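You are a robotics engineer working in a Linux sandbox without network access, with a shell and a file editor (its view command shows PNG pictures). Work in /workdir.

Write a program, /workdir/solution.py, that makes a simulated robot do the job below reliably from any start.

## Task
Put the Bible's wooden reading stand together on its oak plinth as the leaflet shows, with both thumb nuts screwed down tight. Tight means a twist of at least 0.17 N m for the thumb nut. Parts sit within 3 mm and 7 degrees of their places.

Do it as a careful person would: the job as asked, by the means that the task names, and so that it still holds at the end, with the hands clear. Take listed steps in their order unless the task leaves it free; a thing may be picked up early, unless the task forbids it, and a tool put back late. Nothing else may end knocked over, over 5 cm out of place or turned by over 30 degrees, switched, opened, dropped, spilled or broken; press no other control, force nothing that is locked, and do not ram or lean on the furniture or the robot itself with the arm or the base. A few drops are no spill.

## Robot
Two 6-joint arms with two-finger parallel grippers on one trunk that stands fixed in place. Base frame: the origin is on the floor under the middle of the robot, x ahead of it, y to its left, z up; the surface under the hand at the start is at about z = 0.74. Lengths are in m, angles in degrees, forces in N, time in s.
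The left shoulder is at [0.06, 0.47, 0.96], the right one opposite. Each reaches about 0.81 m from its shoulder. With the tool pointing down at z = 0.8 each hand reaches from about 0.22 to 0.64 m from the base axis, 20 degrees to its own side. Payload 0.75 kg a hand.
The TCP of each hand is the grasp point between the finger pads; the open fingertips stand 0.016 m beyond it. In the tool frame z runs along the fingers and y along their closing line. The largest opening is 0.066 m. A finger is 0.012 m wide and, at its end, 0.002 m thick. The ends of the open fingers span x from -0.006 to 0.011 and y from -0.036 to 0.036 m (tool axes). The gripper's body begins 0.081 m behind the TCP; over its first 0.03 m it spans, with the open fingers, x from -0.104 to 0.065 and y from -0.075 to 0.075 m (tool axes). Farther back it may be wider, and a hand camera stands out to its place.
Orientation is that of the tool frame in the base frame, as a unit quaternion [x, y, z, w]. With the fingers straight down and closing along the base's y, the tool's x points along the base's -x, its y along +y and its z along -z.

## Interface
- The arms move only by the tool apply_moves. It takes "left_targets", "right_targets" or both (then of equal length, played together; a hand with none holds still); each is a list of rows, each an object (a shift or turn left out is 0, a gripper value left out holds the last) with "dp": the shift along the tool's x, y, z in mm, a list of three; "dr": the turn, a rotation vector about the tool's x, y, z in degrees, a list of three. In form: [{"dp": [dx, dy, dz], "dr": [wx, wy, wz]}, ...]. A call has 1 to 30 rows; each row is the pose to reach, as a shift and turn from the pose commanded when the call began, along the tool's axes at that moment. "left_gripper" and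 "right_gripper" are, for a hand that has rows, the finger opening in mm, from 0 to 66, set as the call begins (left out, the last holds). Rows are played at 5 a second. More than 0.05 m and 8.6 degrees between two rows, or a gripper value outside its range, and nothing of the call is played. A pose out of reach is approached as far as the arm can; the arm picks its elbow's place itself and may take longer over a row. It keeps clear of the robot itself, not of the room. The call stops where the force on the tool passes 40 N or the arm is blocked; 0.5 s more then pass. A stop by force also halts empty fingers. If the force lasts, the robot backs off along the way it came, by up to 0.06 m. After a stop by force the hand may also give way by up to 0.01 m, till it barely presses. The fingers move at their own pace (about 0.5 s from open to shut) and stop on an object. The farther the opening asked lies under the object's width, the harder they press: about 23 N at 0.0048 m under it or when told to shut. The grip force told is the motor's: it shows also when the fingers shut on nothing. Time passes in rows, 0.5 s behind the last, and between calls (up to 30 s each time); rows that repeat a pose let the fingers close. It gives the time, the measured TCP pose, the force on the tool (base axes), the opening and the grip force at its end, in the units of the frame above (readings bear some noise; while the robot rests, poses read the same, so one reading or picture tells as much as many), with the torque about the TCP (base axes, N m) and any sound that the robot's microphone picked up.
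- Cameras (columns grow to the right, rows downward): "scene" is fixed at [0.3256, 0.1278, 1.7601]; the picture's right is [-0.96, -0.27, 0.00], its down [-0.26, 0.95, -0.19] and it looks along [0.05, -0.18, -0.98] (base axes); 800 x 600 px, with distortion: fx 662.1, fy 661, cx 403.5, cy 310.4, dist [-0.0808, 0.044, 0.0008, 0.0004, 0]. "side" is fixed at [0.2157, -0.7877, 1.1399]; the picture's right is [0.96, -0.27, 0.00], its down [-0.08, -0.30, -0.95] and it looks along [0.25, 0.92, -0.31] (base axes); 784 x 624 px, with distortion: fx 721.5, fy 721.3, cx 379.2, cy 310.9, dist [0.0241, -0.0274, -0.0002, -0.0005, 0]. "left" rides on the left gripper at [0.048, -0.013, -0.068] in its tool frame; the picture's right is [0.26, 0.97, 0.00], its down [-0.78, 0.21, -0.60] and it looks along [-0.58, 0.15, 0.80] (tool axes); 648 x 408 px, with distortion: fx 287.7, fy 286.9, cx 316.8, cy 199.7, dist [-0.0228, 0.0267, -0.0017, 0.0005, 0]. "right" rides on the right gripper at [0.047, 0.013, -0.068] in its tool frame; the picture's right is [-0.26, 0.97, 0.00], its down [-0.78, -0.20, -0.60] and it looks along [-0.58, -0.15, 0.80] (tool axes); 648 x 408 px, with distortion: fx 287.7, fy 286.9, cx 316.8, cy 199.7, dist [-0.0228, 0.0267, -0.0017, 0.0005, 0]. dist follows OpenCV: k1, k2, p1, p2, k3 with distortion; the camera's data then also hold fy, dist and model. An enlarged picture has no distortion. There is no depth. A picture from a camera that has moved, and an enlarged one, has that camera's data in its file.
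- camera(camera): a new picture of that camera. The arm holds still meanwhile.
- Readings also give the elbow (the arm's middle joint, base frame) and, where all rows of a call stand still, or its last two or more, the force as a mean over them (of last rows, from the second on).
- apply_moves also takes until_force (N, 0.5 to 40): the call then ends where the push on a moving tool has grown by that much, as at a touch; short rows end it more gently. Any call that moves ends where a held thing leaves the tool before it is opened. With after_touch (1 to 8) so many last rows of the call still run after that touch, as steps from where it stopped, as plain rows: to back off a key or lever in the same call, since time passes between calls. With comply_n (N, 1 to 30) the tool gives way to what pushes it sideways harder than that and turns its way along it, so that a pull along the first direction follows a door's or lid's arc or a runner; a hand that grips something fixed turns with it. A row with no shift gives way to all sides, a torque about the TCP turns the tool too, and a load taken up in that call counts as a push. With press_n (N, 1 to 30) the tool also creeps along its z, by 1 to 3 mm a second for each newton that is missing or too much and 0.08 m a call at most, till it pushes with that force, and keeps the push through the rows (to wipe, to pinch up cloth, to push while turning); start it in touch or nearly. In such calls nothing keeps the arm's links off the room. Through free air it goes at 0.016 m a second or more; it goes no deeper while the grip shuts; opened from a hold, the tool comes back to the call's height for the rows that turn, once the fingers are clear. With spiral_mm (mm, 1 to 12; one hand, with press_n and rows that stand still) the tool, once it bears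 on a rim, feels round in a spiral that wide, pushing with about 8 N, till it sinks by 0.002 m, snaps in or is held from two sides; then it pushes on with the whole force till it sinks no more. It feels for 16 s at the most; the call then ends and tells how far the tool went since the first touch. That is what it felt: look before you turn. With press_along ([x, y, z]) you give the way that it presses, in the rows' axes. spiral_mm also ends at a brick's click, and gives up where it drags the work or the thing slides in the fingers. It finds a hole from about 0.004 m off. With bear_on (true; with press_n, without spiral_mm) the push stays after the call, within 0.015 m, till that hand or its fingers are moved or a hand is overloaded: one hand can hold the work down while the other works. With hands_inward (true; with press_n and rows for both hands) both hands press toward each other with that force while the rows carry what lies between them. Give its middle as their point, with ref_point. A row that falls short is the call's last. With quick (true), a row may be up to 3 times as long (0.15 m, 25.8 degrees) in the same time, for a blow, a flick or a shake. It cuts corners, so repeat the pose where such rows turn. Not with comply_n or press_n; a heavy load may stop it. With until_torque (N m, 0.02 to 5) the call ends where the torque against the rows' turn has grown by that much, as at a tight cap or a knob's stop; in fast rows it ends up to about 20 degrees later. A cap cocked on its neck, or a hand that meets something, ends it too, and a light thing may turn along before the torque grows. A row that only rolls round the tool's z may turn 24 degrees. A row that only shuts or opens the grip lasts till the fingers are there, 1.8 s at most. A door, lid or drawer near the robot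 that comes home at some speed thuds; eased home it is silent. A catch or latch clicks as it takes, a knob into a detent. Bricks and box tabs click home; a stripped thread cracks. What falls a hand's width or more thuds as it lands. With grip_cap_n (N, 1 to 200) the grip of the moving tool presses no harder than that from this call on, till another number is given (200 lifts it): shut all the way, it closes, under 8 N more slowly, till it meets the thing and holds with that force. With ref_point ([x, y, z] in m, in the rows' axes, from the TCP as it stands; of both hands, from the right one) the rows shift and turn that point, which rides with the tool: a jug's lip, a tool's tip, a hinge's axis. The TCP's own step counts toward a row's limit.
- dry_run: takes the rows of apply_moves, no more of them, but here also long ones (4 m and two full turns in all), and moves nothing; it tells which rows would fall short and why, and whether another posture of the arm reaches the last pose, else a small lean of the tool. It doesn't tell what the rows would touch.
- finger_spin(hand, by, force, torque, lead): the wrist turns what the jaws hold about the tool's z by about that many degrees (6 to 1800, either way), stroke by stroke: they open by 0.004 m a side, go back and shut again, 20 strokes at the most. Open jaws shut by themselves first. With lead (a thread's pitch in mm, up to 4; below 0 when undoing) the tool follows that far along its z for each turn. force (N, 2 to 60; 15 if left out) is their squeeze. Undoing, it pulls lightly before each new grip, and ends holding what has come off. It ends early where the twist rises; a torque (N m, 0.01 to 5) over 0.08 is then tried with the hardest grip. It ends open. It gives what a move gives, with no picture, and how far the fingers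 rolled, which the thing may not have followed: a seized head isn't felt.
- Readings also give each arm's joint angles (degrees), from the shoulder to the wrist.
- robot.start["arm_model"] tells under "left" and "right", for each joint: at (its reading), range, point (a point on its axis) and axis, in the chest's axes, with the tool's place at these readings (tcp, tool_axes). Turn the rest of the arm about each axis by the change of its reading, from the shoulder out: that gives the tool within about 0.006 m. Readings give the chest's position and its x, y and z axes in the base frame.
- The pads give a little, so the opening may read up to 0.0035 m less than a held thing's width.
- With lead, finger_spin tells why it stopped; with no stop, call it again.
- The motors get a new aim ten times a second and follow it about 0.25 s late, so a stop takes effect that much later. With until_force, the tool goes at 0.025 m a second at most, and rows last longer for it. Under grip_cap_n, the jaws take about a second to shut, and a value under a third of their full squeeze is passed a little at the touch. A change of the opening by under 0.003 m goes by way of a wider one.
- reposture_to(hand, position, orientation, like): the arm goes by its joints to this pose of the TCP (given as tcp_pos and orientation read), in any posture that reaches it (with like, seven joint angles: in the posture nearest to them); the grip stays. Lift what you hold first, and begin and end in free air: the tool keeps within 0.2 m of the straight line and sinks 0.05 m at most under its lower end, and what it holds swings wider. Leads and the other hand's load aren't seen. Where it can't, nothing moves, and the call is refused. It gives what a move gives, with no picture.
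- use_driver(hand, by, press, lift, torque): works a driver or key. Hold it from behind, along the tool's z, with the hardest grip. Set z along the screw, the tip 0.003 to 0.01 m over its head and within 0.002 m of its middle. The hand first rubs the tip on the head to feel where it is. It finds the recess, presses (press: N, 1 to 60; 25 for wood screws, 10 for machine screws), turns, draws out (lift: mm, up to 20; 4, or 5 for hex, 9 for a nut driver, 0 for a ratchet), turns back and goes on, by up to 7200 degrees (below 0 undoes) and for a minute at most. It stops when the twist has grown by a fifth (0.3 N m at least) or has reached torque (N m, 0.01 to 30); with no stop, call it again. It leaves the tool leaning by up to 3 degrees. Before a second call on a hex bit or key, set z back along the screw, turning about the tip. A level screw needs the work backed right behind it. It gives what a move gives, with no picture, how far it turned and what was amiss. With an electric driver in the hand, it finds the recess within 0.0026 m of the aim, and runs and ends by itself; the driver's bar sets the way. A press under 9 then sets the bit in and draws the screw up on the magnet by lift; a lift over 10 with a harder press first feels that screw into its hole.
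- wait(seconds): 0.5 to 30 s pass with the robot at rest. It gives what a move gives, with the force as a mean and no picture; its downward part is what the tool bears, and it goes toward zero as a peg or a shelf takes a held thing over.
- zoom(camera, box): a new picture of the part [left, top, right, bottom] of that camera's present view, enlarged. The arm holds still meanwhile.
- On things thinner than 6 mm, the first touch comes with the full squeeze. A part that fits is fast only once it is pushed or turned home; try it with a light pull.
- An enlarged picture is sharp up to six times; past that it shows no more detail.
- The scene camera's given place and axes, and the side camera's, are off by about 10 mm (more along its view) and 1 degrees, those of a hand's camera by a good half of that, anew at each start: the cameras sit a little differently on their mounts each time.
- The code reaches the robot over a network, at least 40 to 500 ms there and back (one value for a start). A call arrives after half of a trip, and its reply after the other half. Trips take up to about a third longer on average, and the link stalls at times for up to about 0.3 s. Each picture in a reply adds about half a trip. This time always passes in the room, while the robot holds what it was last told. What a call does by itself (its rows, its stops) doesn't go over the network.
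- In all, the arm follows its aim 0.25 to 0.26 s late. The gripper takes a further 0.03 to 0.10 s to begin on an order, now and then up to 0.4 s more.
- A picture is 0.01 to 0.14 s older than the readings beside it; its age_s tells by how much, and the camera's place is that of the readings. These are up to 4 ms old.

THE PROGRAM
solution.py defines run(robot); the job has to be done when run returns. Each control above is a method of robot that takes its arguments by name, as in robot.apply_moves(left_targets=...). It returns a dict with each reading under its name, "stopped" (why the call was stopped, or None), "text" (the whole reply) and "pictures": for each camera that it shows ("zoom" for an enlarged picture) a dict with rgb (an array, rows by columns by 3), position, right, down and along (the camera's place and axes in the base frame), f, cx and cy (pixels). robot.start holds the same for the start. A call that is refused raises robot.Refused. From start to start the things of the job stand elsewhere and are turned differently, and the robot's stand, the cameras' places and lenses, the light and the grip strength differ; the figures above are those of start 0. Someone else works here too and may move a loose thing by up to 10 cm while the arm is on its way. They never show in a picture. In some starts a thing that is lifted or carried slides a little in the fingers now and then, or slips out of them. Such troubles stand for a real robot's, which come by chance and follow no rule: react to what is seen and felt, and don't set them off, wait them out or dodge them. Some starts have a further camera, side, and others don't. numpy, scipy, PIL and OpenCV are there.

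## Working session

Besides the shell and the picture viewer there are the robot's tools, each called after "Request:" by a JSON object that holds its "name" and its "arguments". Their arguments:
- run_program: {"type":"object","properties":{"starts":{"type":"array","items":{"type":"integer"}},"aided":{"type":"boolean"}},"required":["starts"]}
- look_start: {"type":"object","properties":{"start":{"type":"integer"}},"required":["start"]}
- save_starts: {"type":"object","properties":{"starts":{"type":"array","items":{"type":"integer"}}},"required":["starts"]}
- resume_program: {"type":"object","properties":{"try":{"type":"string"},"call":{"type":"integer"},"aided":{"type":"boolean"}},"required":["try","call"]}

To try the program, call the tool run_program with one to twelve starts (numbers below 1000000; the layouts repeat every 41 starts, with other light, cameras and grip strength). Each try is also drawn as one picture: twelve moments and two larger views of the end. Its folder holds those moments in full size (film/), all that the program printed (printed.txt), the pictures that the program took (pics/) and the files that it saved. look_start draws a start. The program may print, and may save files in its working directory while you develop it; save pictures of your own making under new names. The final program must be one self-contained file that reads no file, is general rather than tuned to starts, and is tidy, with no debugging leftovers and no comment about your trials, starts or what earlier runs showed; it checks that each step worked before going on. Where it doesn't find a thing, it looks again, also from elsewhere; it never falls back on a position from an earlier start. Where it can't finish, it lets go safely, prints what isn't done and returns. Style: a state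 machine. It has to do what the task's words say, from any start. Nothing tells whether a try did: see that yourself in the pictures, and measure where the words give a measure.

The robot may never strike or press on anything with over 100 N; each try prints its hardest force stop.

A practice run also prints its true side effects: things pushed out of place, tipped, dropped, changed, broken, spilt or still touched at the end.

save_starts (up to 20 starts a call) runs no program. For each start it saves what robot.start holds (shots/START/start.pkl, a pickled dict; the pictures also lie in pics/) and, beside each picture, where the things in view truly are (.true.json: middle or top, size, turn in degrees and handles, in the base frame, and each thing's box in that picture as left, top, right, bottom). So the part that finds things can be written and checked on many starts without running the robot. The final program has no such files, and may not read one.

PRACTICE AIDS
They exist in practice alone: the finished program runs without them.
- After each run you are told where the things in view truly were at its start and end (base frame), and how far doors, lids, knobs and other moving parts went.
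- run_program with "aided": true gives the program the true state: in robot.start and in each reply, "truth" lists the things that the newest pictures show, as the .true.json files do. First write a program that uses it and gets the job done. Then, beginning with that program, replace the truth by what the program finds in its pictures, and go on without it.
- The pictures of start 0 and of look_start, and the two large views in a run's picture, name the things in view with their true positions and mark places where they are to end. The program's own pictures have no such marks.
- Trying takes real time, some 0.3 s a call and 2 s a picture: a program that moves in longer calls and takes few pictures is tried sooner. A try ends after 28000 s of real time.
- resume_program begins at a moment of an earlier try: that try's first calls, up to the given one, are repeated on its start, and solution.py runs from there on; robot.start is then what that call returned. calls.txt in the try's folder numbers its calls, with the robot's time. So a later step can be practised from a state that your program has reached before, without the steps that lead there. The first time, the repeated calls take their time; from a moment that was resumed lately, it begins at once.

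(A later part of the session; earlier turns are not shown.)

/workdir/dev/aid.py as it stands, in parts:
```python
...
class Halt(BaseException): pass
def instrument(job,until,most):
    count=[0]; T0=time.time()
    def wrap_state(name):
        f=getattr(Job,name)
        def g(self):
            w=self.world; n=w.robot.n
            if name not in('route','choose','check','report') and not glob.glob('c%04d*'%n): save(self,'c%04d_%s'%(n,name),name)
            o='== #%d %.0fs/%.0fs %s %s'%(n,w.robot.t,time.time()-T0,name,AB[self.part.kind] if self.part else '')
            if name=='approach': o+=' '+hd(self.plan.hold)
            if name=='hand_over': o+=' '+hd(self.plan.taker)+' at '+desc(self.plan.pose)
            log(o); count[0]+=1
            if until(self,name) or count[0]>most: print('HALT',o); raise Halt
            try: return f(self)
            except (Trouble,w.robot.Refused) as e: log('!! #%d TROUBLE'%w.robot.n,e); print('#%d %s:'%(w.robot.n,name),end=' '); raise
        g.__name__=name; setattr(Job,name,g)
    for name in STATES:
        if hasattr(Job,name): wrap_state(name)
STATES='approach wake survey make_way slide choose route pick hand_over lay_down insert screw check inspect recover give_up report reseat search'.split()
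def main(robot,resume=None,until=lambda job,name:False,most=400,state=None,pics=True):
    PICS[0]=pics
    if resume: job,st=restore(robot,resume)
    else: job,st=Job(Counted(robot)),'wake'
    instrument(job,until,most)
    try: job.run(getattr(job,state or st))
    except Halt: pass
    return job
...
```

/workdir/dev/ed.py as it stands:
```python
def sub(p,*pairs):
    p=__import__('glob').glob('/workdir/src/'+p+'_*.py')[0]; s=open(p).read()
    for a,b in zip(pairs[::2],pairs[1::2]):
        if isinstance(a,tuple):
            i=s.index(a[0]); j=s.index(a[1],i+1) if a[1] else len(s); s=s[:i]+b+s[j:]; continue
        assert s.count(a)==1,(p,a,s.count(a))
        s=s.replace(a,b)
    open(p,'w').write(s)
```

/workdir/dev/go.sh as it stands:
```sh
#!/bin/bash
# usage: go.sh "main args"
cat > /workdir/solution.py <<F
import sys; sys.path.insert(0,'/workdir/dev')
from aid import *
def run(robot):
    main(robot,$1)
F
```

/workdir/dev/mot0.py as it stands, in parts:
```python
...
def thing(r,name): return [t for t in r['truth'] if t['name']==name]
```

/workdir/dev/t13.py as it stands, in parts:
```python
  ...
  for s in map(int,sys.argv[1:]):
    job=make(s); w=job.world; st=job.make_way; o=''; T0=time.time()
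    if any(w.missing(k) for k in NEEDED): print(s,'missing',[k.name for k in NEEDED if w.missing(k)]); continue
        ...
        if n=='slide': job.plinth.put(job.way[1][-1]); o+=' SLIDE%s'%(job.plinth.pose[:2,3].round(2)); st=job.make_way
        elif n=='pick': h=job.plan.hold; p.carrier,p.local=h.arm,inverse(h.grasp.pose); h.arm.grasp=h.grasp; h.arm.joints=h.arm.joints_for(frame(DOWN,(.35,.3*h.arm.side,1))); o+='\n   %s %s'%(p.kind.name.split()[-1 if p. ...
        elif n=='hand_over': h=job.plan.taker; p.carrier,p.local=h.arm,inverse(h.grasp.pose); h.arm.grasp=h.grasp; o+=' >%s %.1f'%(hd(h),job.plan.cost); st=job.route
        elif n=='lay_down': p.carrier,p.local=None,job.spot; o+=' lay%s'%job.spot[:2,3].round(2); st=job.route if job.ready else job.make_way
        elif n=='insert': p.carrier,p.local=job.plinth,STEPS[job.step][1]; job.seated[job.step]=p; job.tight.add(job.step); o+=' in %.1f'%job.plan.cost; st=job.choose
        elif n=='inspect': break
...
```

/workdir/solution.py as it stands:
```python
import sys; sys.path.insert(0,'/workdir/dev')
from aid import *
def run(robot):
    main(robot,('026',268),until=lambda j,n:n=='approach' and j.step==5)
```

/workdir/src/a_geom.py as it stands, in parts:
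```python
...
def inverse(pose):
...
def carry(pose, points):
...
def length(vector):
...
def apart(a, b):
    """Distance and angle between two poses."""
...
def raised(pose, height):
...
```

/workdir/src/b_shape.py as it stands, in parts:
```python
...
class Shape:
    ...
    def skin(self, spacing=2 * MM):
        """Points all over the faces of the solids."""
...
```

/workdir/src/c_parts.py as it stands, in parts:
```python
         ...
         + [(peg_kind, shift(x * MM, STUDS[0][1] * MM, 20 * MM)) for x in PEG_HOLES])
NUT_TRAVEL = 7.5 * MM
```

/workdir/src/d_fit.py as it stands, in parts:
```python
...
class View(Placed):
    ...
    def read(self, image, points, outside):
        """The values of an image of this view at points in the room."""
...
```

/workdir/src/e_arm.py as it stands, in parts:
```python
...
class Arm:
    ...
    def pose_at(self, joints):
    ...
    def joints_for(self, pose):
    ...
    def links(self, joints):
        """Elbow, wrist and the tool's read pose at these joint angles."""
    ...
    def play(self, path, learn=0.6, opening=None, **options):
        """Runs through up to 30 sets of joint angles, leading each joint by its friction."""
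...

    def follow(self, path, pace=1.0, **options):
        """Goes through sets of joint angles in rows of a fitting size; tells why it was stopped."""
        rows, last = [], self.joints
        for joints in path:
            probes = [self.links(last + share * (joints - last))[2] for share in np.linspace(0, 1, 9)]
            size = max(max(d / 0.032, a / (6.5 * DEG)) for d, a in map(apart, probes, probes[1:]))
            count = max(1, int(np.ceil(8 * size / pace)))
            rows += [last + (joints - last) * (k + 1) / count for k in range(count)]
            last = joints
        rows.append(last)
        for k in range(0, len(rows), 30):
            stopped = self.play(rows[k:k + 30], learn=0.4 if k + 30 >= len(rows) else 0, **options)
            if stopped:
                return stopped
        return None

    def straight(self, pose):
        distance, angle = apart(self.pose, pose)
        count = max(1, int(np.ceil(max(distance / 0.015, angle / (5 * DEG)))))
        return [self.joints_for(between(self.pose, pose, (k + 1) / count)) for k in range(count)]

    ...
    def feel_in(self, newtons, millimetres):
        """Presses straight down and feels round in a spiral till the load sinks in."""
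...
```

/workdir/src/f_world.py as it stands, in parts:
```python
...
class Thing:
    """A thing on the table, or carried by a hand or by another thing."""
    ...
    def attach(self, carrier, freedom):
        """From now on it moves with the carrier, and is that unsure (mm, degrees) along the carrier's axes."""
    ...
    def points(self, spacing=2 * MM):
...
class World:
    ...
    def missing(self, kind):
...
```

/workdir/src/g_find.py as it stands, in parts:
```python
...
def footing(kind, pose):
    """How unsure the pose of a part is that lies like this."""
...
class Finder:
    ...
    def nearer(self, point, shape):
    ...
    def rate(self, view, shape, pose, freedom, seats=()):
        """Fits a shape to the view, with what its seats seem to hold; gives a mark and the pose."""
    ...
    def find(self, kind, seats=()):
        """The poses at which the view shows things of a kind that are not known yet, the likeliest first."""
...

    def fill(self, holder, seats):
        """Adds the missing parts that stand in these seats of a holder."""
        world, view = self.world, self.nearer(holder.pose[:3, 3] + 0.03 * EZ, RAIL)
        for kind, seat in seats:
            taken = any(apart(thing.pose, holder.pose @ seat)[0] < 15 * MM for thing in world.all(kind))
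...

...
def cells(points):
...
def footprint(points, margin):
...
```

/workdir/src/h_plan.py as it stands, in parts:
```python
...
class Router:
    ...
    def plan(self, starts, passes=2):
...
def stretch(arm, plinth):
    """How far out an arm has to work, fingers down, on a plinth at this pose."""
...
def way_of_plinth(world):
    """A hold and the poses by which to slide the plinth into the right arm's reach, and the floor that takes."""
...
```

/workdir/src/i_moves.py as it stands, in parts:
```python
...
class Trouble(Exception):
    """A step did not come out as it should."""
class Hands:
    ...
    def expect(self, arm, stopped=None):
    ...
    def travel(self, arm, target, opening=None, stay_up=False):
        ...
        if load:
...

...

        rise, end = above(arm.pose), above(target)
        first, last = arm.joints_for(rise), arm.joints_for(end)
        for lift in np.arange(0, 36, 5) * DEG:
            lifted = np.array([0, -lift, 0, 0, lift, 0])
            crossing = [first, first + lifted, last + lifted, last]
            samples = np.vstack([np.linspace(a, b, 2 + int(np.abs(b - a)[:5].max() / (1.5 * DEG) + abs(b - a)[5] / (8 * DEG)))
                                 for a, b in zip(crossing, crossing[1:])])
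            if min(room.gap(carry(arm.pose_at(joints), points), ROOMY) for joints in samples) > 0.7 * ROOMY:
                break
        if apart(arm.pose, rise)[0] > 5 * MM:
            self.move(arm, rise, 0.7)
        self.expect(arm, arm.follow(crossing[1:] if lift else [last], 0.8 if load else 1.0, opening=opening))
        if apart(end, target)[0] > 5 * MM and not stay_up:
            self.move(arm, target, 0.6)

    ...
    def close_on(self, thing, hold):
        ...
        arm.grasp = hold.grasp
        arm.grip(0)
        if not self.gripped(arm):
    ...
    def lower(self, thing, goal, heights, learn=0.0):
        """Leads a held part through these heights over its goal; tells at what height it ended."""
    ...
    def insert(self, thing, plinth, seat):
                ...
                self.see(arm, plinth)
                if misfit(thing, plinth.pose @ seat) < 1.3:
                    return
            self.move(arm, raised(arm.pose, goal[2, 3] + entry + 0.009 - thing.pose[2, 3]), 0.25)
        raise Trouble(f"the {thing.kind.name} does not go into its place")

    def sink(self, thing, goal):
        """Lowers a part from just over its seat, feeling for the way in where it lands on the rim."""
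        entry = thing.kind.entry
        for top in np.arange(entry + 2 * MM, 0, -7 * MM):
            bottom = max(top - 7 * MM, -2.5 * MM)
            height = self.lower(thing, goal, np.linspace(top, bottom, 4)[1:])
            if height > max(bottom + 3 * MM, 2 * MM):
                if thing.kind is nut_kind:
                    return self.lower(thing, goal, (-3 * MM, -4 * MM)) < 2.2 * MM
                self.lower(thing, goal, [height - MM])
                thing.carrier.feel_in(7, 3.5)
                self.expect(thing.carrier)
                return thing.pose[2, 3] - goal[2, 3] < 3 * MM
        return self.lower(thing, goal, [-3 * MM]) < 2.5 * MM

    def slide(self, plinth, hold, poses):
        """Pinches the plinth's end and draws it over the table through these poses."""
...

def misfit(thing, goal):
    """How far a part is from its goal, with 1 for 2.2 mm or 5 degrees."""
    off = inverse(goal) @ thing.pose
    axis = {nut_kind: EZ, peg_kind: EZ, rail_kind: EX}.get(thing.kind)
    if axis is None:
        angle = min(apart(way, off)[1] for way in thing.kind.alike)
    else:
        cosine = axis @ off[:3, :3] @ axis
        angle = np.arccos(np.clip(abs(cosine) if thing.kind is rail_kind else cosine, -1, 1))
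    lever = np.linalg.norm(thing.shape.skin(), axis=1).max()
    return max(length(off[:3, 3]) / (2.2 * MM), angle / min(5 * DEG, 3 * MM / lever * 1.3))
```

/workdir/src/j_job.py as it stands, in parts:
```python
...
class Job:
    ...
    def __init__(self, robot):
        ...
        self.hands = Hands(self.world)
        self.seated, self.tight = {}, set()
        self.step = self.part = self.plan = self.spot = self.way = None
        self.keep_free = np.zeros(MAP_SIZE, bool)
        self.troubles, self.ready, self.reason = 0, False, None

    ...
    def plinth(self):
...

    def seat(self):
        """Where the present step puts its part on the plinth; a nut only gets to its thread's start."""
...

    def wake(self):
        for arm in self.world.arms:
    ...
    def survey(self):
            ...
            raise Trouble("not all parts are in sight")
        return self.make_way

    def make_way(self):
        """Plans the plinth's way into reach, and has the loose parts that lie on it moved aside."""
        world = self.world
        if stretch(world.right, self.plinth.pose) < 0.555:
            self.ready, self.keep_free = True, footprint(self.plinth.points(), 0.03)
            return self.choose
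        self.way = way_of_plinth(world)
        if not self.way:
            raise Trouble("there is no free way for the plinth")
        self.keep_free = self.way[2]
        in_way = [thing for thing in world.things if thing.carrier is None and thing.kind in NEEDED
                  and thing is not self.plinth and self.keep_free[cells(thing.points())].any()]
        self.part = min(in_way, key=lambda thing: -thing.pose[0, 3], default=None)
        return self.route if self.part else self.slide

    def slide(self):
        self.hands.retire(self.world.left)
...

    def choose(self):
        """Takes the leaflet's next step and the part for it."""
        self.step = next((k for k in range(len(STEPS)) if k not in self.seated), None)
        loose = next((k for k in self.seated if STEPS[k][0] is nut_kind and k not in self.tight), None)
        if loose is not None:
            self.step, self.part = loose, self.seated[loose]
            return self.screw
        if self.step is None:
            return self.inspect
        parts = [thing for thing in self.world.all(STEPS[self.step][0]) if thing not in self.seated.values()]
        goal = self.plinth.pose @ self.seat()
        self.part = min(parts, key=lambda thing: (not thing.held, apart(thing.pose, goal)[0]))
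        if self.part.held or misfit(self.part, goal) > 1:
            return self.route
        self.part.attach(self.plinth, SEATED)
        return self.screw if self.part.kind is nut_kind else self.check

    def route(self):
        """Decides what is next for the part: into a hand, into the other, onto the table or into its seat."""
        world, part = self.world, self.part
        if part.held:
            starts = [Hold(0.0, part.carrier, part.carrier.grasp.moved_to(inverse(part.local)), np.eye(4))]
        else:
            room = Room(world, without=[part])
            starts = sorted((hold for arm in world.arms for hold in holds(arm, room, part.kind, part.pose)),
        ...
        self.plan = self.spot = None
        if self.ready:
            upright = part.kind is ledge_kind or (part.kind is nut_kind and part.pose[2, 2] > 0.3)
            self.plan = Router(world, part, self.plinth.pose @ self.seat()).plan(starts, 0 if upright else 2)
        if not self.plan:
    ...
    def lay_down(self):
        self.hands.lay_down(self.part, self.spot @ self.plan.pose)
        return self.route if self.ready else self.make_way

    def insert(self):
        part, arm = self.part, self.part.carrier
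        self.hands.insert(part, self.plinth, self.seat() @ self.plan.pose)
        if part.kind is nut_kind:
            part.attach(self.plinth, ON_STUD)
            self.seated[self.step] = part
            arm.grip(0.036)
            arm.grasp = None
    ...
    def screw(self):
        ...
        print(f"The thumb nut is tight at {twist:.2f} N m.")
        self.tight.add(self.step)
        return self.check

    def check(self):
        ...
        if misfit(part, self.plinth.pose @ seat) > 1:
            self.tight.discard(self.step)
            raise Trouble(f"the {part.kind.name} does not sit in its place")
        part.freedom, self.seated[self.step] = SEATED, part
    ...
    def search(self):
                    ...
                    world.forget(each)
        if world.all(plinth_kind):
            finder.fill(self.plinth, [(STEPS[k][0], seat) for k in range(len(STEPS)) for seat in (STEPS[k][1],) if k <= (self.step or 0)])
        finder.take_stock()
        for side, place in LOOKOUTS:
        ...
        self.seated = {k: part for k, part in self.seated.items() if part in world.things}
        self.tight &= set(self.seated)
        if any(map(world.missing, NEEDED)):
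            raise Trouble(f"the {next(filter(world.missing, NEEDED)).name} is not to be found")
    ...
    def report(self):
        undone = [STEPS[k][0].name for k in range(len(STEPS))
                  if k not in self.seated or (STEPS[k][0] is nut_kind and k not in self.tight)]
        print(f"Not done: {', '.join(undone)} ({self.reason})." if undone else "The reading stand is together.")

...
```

View /tmp/m.png

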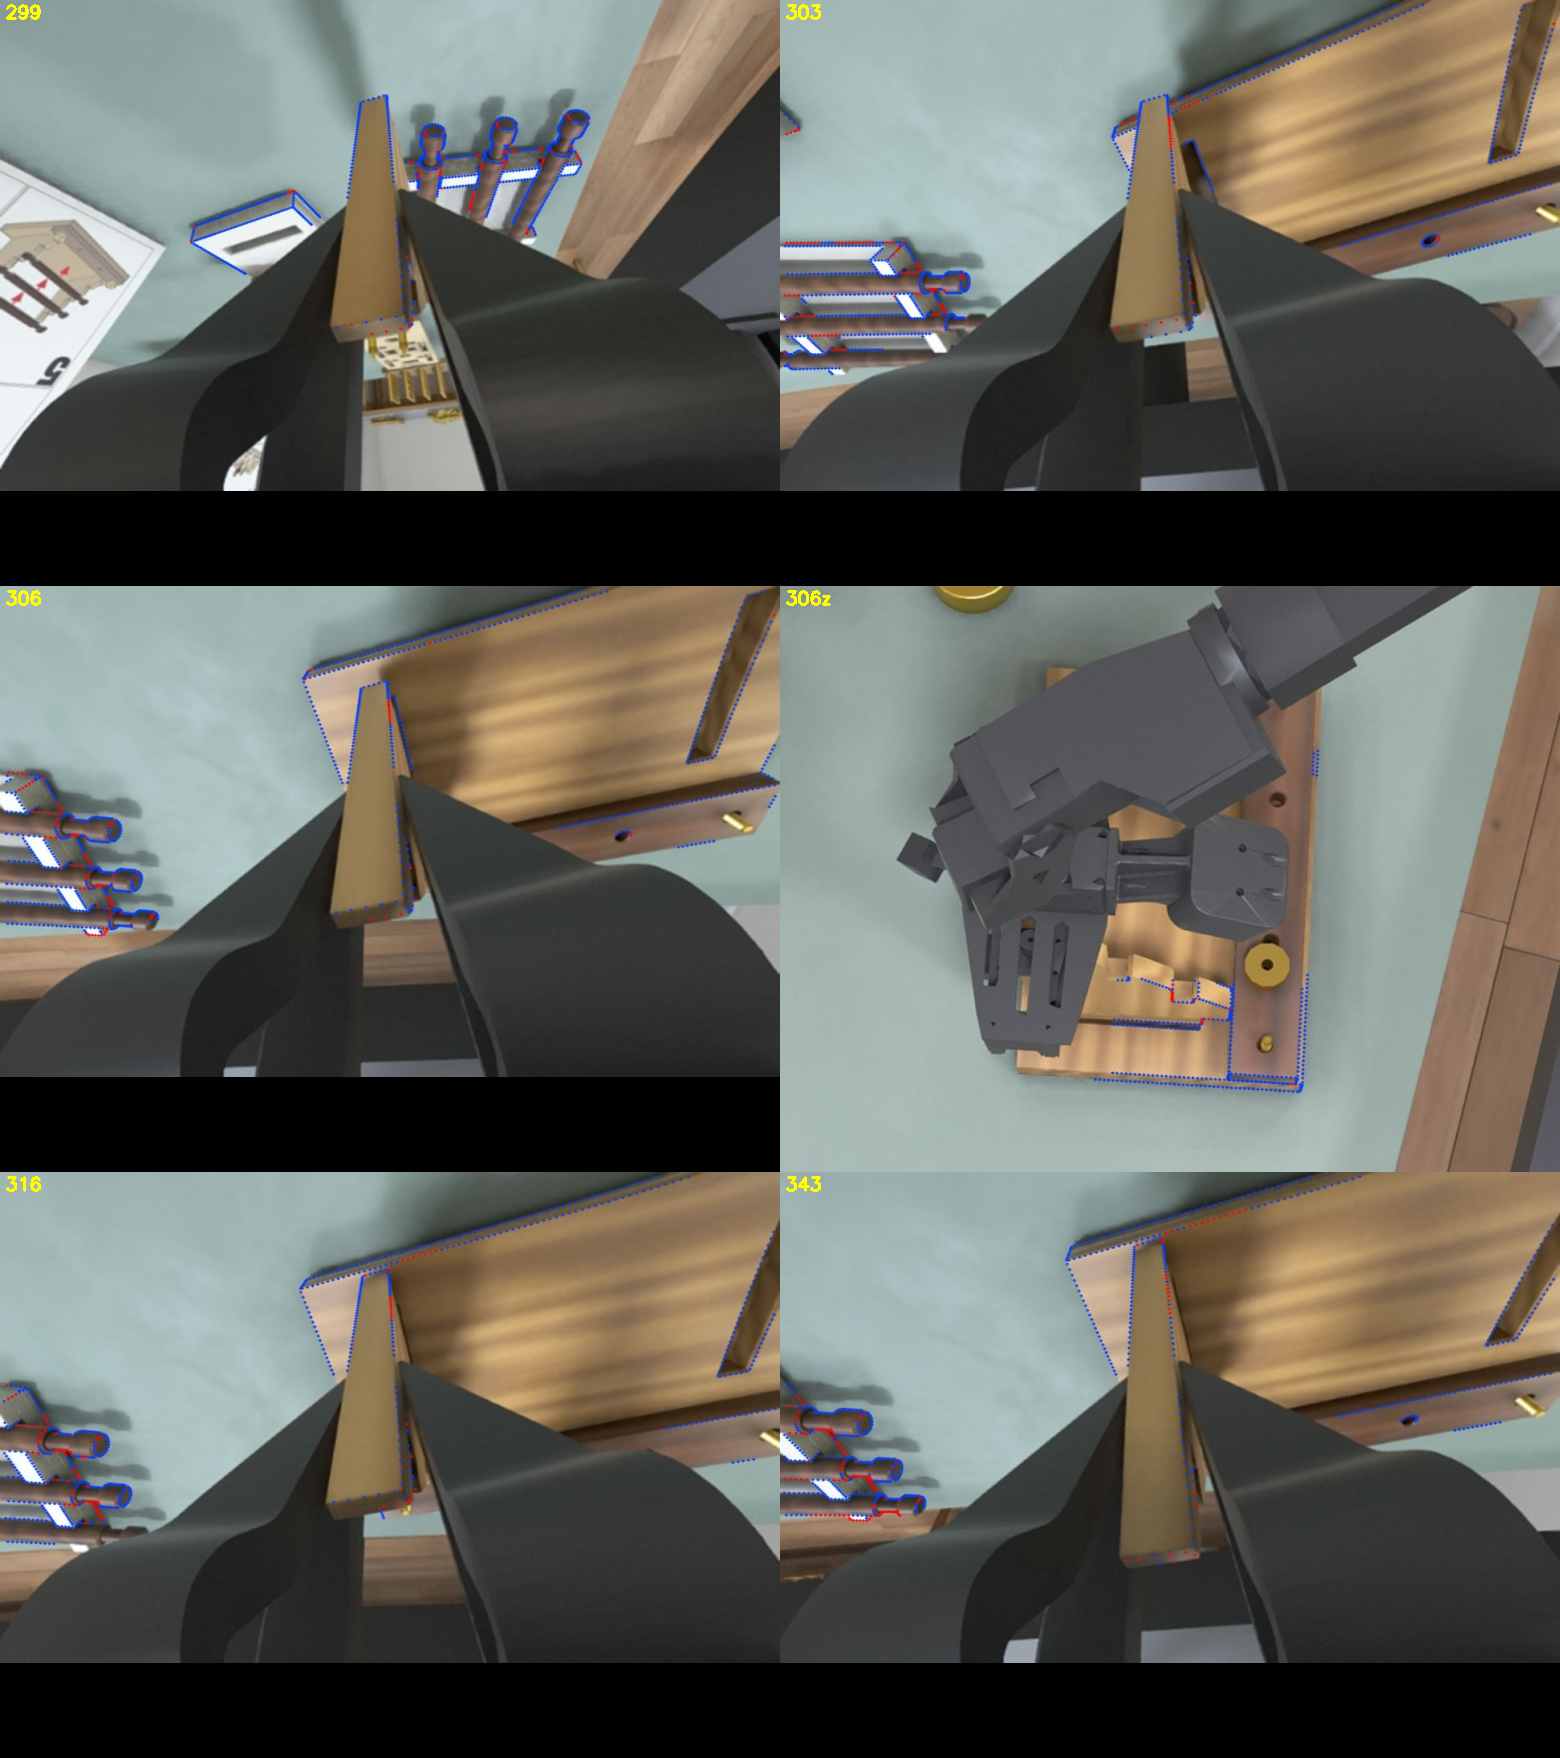

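```bash
cd /workdir/dev; python3 - <<'E'
from ed import sub
sub('e',('    def follow','    def straight'),'''    def follow(self, path, pace=1.0, **options):
        """Goes through sets of joint angles in rows of a fitting size; tells why it was stopped."""
        corners = [self.joints, *path]
        fine = np.vstack([np.linspace(a, b, 2 + int(np.abs(b - a).max() / (2 * DEG))) for a, b in zip(corners, path)])
        poses = [self.links(joints)[2] for joints in fine]
        gone = np.cumsum([0] + [max(d / 0.032, a / (6.5 * DEG), 1e-6) for d, a in map(apart, poses, poses[1:])])
        marks = np.linspace(0, gone[-1], 2 + int(gone[-1] / pace))[1:]
        rows = [np.array([np.interp(mark, gone, angles) for angles in fine.T]) for mark in [*marks, gone[-1]]]
        for k in range(0, len(rows), 30):
            stopped = self.play(rows[k:k + 30], learn=0.4 if k + 30 >= len(rows) else 0, **options)
            if stopped:
                return stopped
        return None

''')
sub('i',('        first, last = arm.joints_for(rise)','        if apart(end, target)'),'''        first, last = arm.joints_for(rise), arm.joints_for(end)
        count = 2 + int(np.abs(last - first)[:5].max() / (1.5 * DEG) + abs(last - first)[5] / (8 * DEG))
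        crossing, up = np.linspace(first, last, count), np.array([0, -1, 0, 0, 1, 0]) * DEG
        lifts = np.array([next((lift for lift in range(30) if room.gap(carry(arm.pose_at(joints + lift * up), points), ROOMY)
                                > 0.8 * ROOMY), 30) for joints in crossing])
        offsets = np.abs(np.subtract.outer(np.arange(count), np.arange(count)))
        lifts = (lifts - np.maximum(offsets - 3, 0)).max(1)
        if apart(arm.pose, arm.pose_at(first + lifts[0] * up))[0] > 5 * MM:
            self.expect(arm, arm.follow(arm.straight(rise) + [first + lifts[0] * up], 0.6))
        self.expect(arm, arm.follow(crossing + np.outer(lifts, up), 0.8 if load else 1.0, opening=opening))
''',
'''        if apart(end, target)[0] > 5 * MM and not stay_up:''','''        if apart(arm.pose, target)[0] > 8 * MM and not stay_up:''',
'''                if misfit(thing, plinth.pose @ seat) < 1.3:
                    return
''','''                if misfit(thing, plinth.pose @ seat) < 1.6:
                    return
''',
('    def sink','    def slide'),'''    def sink(self, thing, goal):
        """Lowers a part from just over its seat, feeling for the way in where it lands on the rim."""
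        entry = thing.kind.entry
        inside = max(0.4 * entry, 2.2 * MM)
        for top in np.arange(entry + 2 * MM, 0, -7 * MM):
            bottom = max(top - 7 * MM, -2.5 * MM)
            height = self.lower(thing, goal, np.linspace(top, bottom, 4)[1:])
            if height > max(bottom + 3 * MM, inside) and thing.kind is not nut_kind:
                self.lower(thing, goal, [height - MM])
                thing.carrier.feel_in(7, 3.5)
                self.expect(thing.carrier)
                return thing.pose[2, 3] - goal[2, 3] < inside
        return self.lower(thing, goal, (-3 * MM, -4 * MM)) < inside

''',
('def misfit',None),'''def misfit(thing, goal):
    """How far a part is from its goal, with 1 for 3 mm or 5 degrees."""
    off, middle = inverse(goal) @ thing.pose, thing.shape.skin().mean(0)
    axis = {nut_kind: EZ, peg_kind: EZ, rail_kind: EX}.get(thing.kind)
    if axis is None:
        angle = min(apart(way, off)[1] for way in thing.kind.alike)
    else:
        cosine = axis @ off[:3, :3] @ axis
        angle = np.arccos(np.clip(abs(cosine) if thing.kind is rail_kind else cosine, -1, 1))
    return max(length(carry(off, middle) - middle) / (3 * MM), angle / (5 * DEG))
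''')
sub('c','''NUT_TRAVEL = 7.5 * MM''','''NUT_TRAVEL = 7.5 * MM
plinth_kind.seats = STEPS + [(kind, raised(seat, NUT_TRAVEL)) for kind, seat in STEPS if kind is nut_kind]''')
sub('g',('    def fill(self','    def follow'),'''    def fill(self, holder):
        """Adds the missing parts that stand in the seats of a holder."""
        world, view = self.world, self.nearer(holder.pose[:3, 3] + 0.03 * EZ, RAIL)
        for kind, seat in holder.kind.seats:
            taken = any(apart(thing.pose, holder.pose @ seat)[0] < 15 * MM for thing in world.all(kind))
            if world.missing(kind) and not taken:
                mark, pose = self.rate(view, kind.shape, holder.pose @ seat, ((2.5, 2.5, 0), (0, 0, 1)))
                if mark > (0.55 if holder.kind is plinth_kind else 0.4):
                    world.add(kind, pose).attach(holder, IN_SEAT)

    def take_stock(self):
        """Finds all that is still missing, as far as this view shows it."""
        world = self.world
        for kind in HOLDERS:
            if not world.all(kind):
                seats = [(each.shape, seat) for each, seat in kind.seats if kind is not plinth_kind]
                for pose in itertools.islice(self.find(kind, seats), 1):
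                    world.add(kind, pose)
        for holder in (holder for kind in HOLDERS[::-1] for holder in world.all(kind)):
            if any(world.missing(kind) for kind, _ in holder.kind.seats):
                self.fill(holder)
        for kind in NEEDED:
            if kind not in HOLDERS:
                for pose in itertools.islice(self.find(kind), world.missing(kind)):
                    world.add(kind, pose).freedom = footing(kind, pose)

''')
sub('j',('        if world.all(plinth_kind):\n            finder.fill','        finder.take_stock()'),'',
('    def make_way','    def slide'),'''    def make_way(self):
        """Plans the plinth's way into reach, and has the loose parts that lie on it moved aside."""
        world = self.world
        if stretch(world.right, self.plinth.pose) < 0.555:
            self.keep_free = footprint(self.plinth.points(), 0.03)
            return self.choose
        self.way = way_of_plinth(world)
        if not self.way:
            raise Trouble("there is no free way for the plinth")
        self.keep_free, self.goal = self.way[2], None
        in_way = [thing for thing in world.things if thing.kind not in HOLDERS and (
            thing.held or (thing.carrier is None and self.keep_free[cells(thing.points())].any()))]
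        self.part = max(in_way, key=lambda thing: (thing.held, thing.pose[0, 3]), default=None)
        return self.route if self.part else self.slide

''',
('    def choose','    def route'),'''    def choose(self):
        """Takes the leaflet's next step and the part for it."""
        self.step = next((k for k in range(len(STEPS)) if k not in self.seated), None)
        if self.step is None:
            return self.inspect
        kind, seat = STEPS[self.step]
        parts = [thing for thing in self.world.all(kind) if thing not in self.seated.values()]
        there = next((thing for thing in parts if not thing.held and min(
            misfit(thing, self.plinth.pose @ place) for each, place in plinth_kind.seats
            if each is kind and apart(place, seat)[0] < 0.01) < (1.5 if kind is nut_kind else 1)), None)
        held = next((thing for thing in self.world.things if thing.held), None)
        if held and (there or held.kind is not kind):
            self.part, self.goal = held, None
        elif there:
            self.part = there
            there.attach(self.plinth, ON_STUD if kind is nut_kind else SEATED)
            return self.screw if kind is nut_kind else self.check
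        else:
            self.goal = raised(seat, NUT_TRAVEL) if kind is nut_kind else seat
            self.part = held or min(parts, key=lambda thing: (
                thing.carrier is self.plinth, apart(thing.pose, self.plinth.pose @ seat)[0]))
        return self.route

''',
('    def seat(self)','    def wake'),'',
'''        if self.ready:
            upright''','''        if self.goal is not None:
            upright''','''self.plinth.pose @ self.seat()).plan''','''self.plinth.pose @ self.goal).plan''',
'''        return self.route if self.ready else self.make_way''','''        return self.make_way''',
'''self.seat() @ self.plan.pose)''','''self.goal @ self.plan.pose)''',
'''            self.seated[self.step] = part
            arm.grip''','''            arm.grip''',
'''        self.tight.add(self.step)
''','','''            self.tight.discard(self.step)
''','','''        self.tight &= set(self.seated)
''','',
'''        self.seated, self.tight = {}, set()
        self.step = self.part = self.plan''','''        self.seated = {}
        self.step = self.part = self.goal = self.plan''',
'''        self.troubles, self.ready, self.reason = 0, False, None''','''        self.troubles, self.reason = 0, None''',
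('        undone = [','        print(f"Not done'),'''        undone = [STEPS[k][0].name for k in range(len(STEPS)) if k not in self.seated]
''')
E
python3 - <<'E'
s=open('/workdir/dev/aid.py').read()
s=s.replace("def main(robot,resume=None,","def main(robot,resume=None,skip=(),")
s=s.replace("    instrument(job,until,most)\n","    for k in skip: job.seated[k]=Thing(STEPS[k][0],np.eye(4))\n    instrument(job,until,most)\n")
open('/workdir/dev/aid.py','w').write(s)
s=open('/workdir/dev/t13.py').read()
s=s.replace("st=job.route if job.ready else job.make_way","st=job.make_way").replace(" job.tight.add(job.step);","").replace("elif n=='pick':","elif n=='approach':")
open('/workdir/dev/t13.py','w').write(s)
E
python3 t13.py 0 | tail -13; ./go.sh "until=lambda j,n:n=='search' and j.troubles>1"
```

```text
0 8s 
   ledge r[-3 0 10 t0 c0.0] lay[ 0.39 -0.43]
   nut r[-3 0 12 t0 c0.0] lay[ 0.39 -0.49] SLIDE[ 0.4  -0.21]
   ledge r[-3 0 10 t0 c0.0] in 0.6
   nut r[-3 0 12 t0 c0.1] in 0.1
   nut r[-3 0 12 t0 c0.0] in 0.1
   side l[0 -15 32 t36 c2.4] >r[0 22 90 t11 c1.5] 1.5 in 0.6
   side l[0 -13 52 t36 c1.7] >r[0 22 90 t24 c1.9] 1.9 in 0.7
   rail l[0 0 -1 t0 c0.0] >r[-30 0 -1 t0 c1.9] 2.2 in 0.4
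   rail l[0 0 -1 t0 c0.0] >r[-30 0 -1 t0 c1.9] 2.2 in 0.4
   rail r[3 0 0 t29 c2.4] in 0.7
   peg l[-1 0 23 t48 c0.9] in 1.7
   peg l[1 0 53 t35 c3.8] >r[1 0 23 t48 c1.6] 1.9 in 1.1
```

Request:
{"name": "run_program", "arguments": {"starts": [0,37], "aided": true}}

```text
start 0: the program ran to its end; ended at 73 s after 53 calls; force stops 0; side effects: st ledge is still touched; picture: runs/028_start0/film.png
truly, at the start (base frame, m): oak plinth middle [0.511, -0.111, 0.762], turned -85.0 degrees; notched side middle [0.531, 0.181, 0.816], turned -82.0 degrees; page peg middle [0.493, 0.241, 0.775], turned -82.0 degrees; notched side middle [0.539, 0.121, 0.816], turned -82.0 degrees; page peg middle [0.549, 0.249, 0.775], turned -82.0 degrees; round rail middle [0.294, 0.161, 0.76], turned -101.0 degrees; round rail middle [0.341, 0.152, 0.76], turned -101.0 degrees; round rail middle [0.388, 0.143, 0.76], turned -101.0 degrees; ledge bar middle [0.362, -0.109, 0.747], turned -92.0 degrees; thumb nut middle [0.283, -0.003, 0.747], turned 46.0 degrees; thumb nut middle [0.276, -0.184, 0.747], turned 6.0 degrees; rail cradle middle [0.341, 0.152, 0.75], turned -101.0 degrees; parts block middle [0.529, 0.185, 0.749], turned -82.0 degrees; pillar middle [0.454, 0.359, 0.786], turned -90.0 degrees; wash basin middle [0.377, 0.359, 0.757], turned -90.0 degrees; pillar middle [0.498, 0.359, 0.786], turned -90.0 degrees
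truly, at the end (base frame, m): oak plinth middle [0.511, -0.111, 0.762], turned -85.0 degrees; notched side middle [0.531, 0.181, 0.816], turned -82.0 degrees; page peg middle [0.493, 0.241, 0.775], turned -82.0 degrees; notched side middle [0.539, 0.121, 0.816], turned -82.0 degrees; page peg middle [0.549, 0.249, 0.775], turned -82.0 degrees; round rail middle [0.294, 0.161, 0.76], turned -101.0 degrees; round rail middle [0.341, 0.152, 0.76], turned -101.0 degrees; round rail middle [0.388, 0.143, 0.76], turned -101.0 degrees; ledge bar middle [0.362, -0.111, 0.788], turned -92.0 degrees; thumb nut middle [0.283, -0.003, 0.747], turned 46.0 degrees; thumb nut middle [0.276, -0.184, 0.747], turned 6.0 degrees; rail cradle middle [0.341, 0.152, 0.75], turned -101.0 degrees; bread table middle [0.34, 0.56, 0.758], turned -94.0 degrees; lampstand middle [0.34, 0.49, 0.767], turned -84.0 degrees; basin foot middle [0.34, 0.425, 0.754], turned -90.0 degrees; tabernacle base middle [0.495, 0.587, 0.749], turned -90.0 degrees
#45 route: Trouble: there is no way on for the ledge bar
#52 route: Trouble: there is no way on for the ledge bar
HALT == #53 73s/66s search le

start 37: the program ran to its end; ended at 430 s after 277 calls; force stops 0; side effects: none; picture: runs/028_start37/film.png
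truly, at the start (base frame, m): oak plinth middle [0.504, -0.172, 0.762], turned -92.0 degrees; notched side middle [0.578, 0.078, 0.816], turned -90.0 degrees; page peg middle [0.549, 0.143, 0.775], turned -90.0 degrees; notched side middle [0.578, 0.018, 0.816], turned -90.0 degrees; page peg middle [0.605, 0.143, 0.775], turned -90.0 degrees; round rail middle [0.281, 0.107, 0.748], turned -88.0 degrees; round rail middle [0.381, 0.176, 0.76], turned -108.0 degrees; round rail middle [0.427, 0.162, 0.76], turned -108.0 degrees; ledge bar middle [0.355, -0.163, 0.747], turned -103.0 degrees; thumb nut middle [0.272, -0.116, 0.747], turned -44.0 degrees; thumb nut middle [0.242, 0.143, 0.747], turned 105.0 degrees; rail cradle middle [0.381, 0.176, 0.75], turned -108.0 degrees; bronze altar middle [0.303, 0.359, 0.758], turned -97.0 degrees; wash basin middle [0.377, 0.359, 0.757], turned -90.0 degrees; pillar middle [0.454, 0.359, 0.786], turned -90.0 degrees; basin rest middle [0.377, 0.359, 0.747], turned -90.0 degrees
truly, at the end (base frame, m): oak plinth middle [0.43, -0.231, 0.762], turned -94.0 degrees; notched side middle [0.578, 0.078, 0.816], turned -90.0 degrees; page peg middle [0.549, 0.143, 0.775], turned -90.0 degrees; notched side middle [0.578, 0.018, 0.816], turned -90.0 degrees; page peg middle [0.605, 0.143, 0.775], turned -90.0 degrees; round rail middle [0.281, 0.107, 0.748], turned -88.0 degrees; round rail middle [0.381, 0.176, 0.76], turned -108.0 degrees; round rail middle [0.427, 0.162, 0.76], turned -108.0 degrees; ledge bar middle [0.373, -0.226, 0.766], turned -94.0 degrees; thumb nut middle [0.38, -0.125, 0.78], turned 17.0 degrees; thumb nut middle [0.242, 0.143, 0.747], turned 105.0 degrees; bread table middle [0.34, 0.56, 0.758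], turned -94.0 degrees; lampstand middle [0.34, 0.49, 0.767], turned -84.0 degrees; basin foot middle [0.34, 0.425, 0.754], turned -90.0 degrees; tabernacle base middle [0.495, 0.587, 0.749], turned -90.0 degrees; wash basin middle [0.377, 0.359, 0.757], turned -90.0 degrees
#82 approach: Trouble: the right camera does not show the ledge bar where it should be
The thumb nut is tight at 0.30 N m.
#251 route: Trouble: no hand can get at the thumb nut
#277 route: Trouble: no hand can get at the thumb nut
HALT == #277 430s/396s search nu
```

```bash
cd /workdir/runs; for d in 028* 029*; do echo $d; grep -E "^(==|!!)" $d/log.txt | grep -vE "route|choose|check| pick" | cut -c1-110; done
```

```text
028_start0
== #0 0s/0s wake 
== #2 8s/3s survey 
== #33 45s/40s make_way 
== #33 45s/41s approach le r[-3 0 10 t0 c0.0]
!! #45 TROUBLE there is no way on for the ledge bar
== #45 64s/52s recover le
== #46 66s/54s search le
== #52 66s/65s make_way le
!! #52 TROUBLE there is no way on for the ledge bar
== #52 66s/65s recover le
== #53 73s/66s search le
028_start37
== #0 0s/0s wake 
== #2 8s/3s survey 
== #41 53s/56s make_way 
== #41 53s/57s approach le r[-3 0 10 t0 c1.5]
== #51 70s/67s lay_down le
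== #59 82s/75s make_way le
== #59 82s/75s slide 
== #80 103s/93s make_way 
== #80 103s/93s approach le r[-3 0 10 t0 c0.0]
!! #82 TROUBLE the right camera does not show the ledge bar where it should be
== #82 106s/95s recover le
== #83 109s/96s search le
== #109 154s/147s make_way le
== #109 154s/147s approach le r[-3 0 10 t0 c0.0]
== #119 166s/154s insert le
== #141 192s/176s approach nu r[-1 0 13 t25 c3.7]
== #151 206s/185s lay_down nu
== #160 219s/195s make_way nu
== #160 219s/195s approach nu r[-3 0 12 t0 c1.5]
== #171 231s/202s insert nu
== #184 253s/218s screw nu
!! #251 TROUBLE no hand can get at the thumb nut
== #251 382s/352s recover nu
== #254 390s/354s search nu
== #277 430s/396s make_way nu
!! #277 TROUBLE no hand can get at the thumb nut
== #277 430s/396s recover nu
== #277 430s/396s search nu
029*grep: 029*/log.txt: No such file or directory
```

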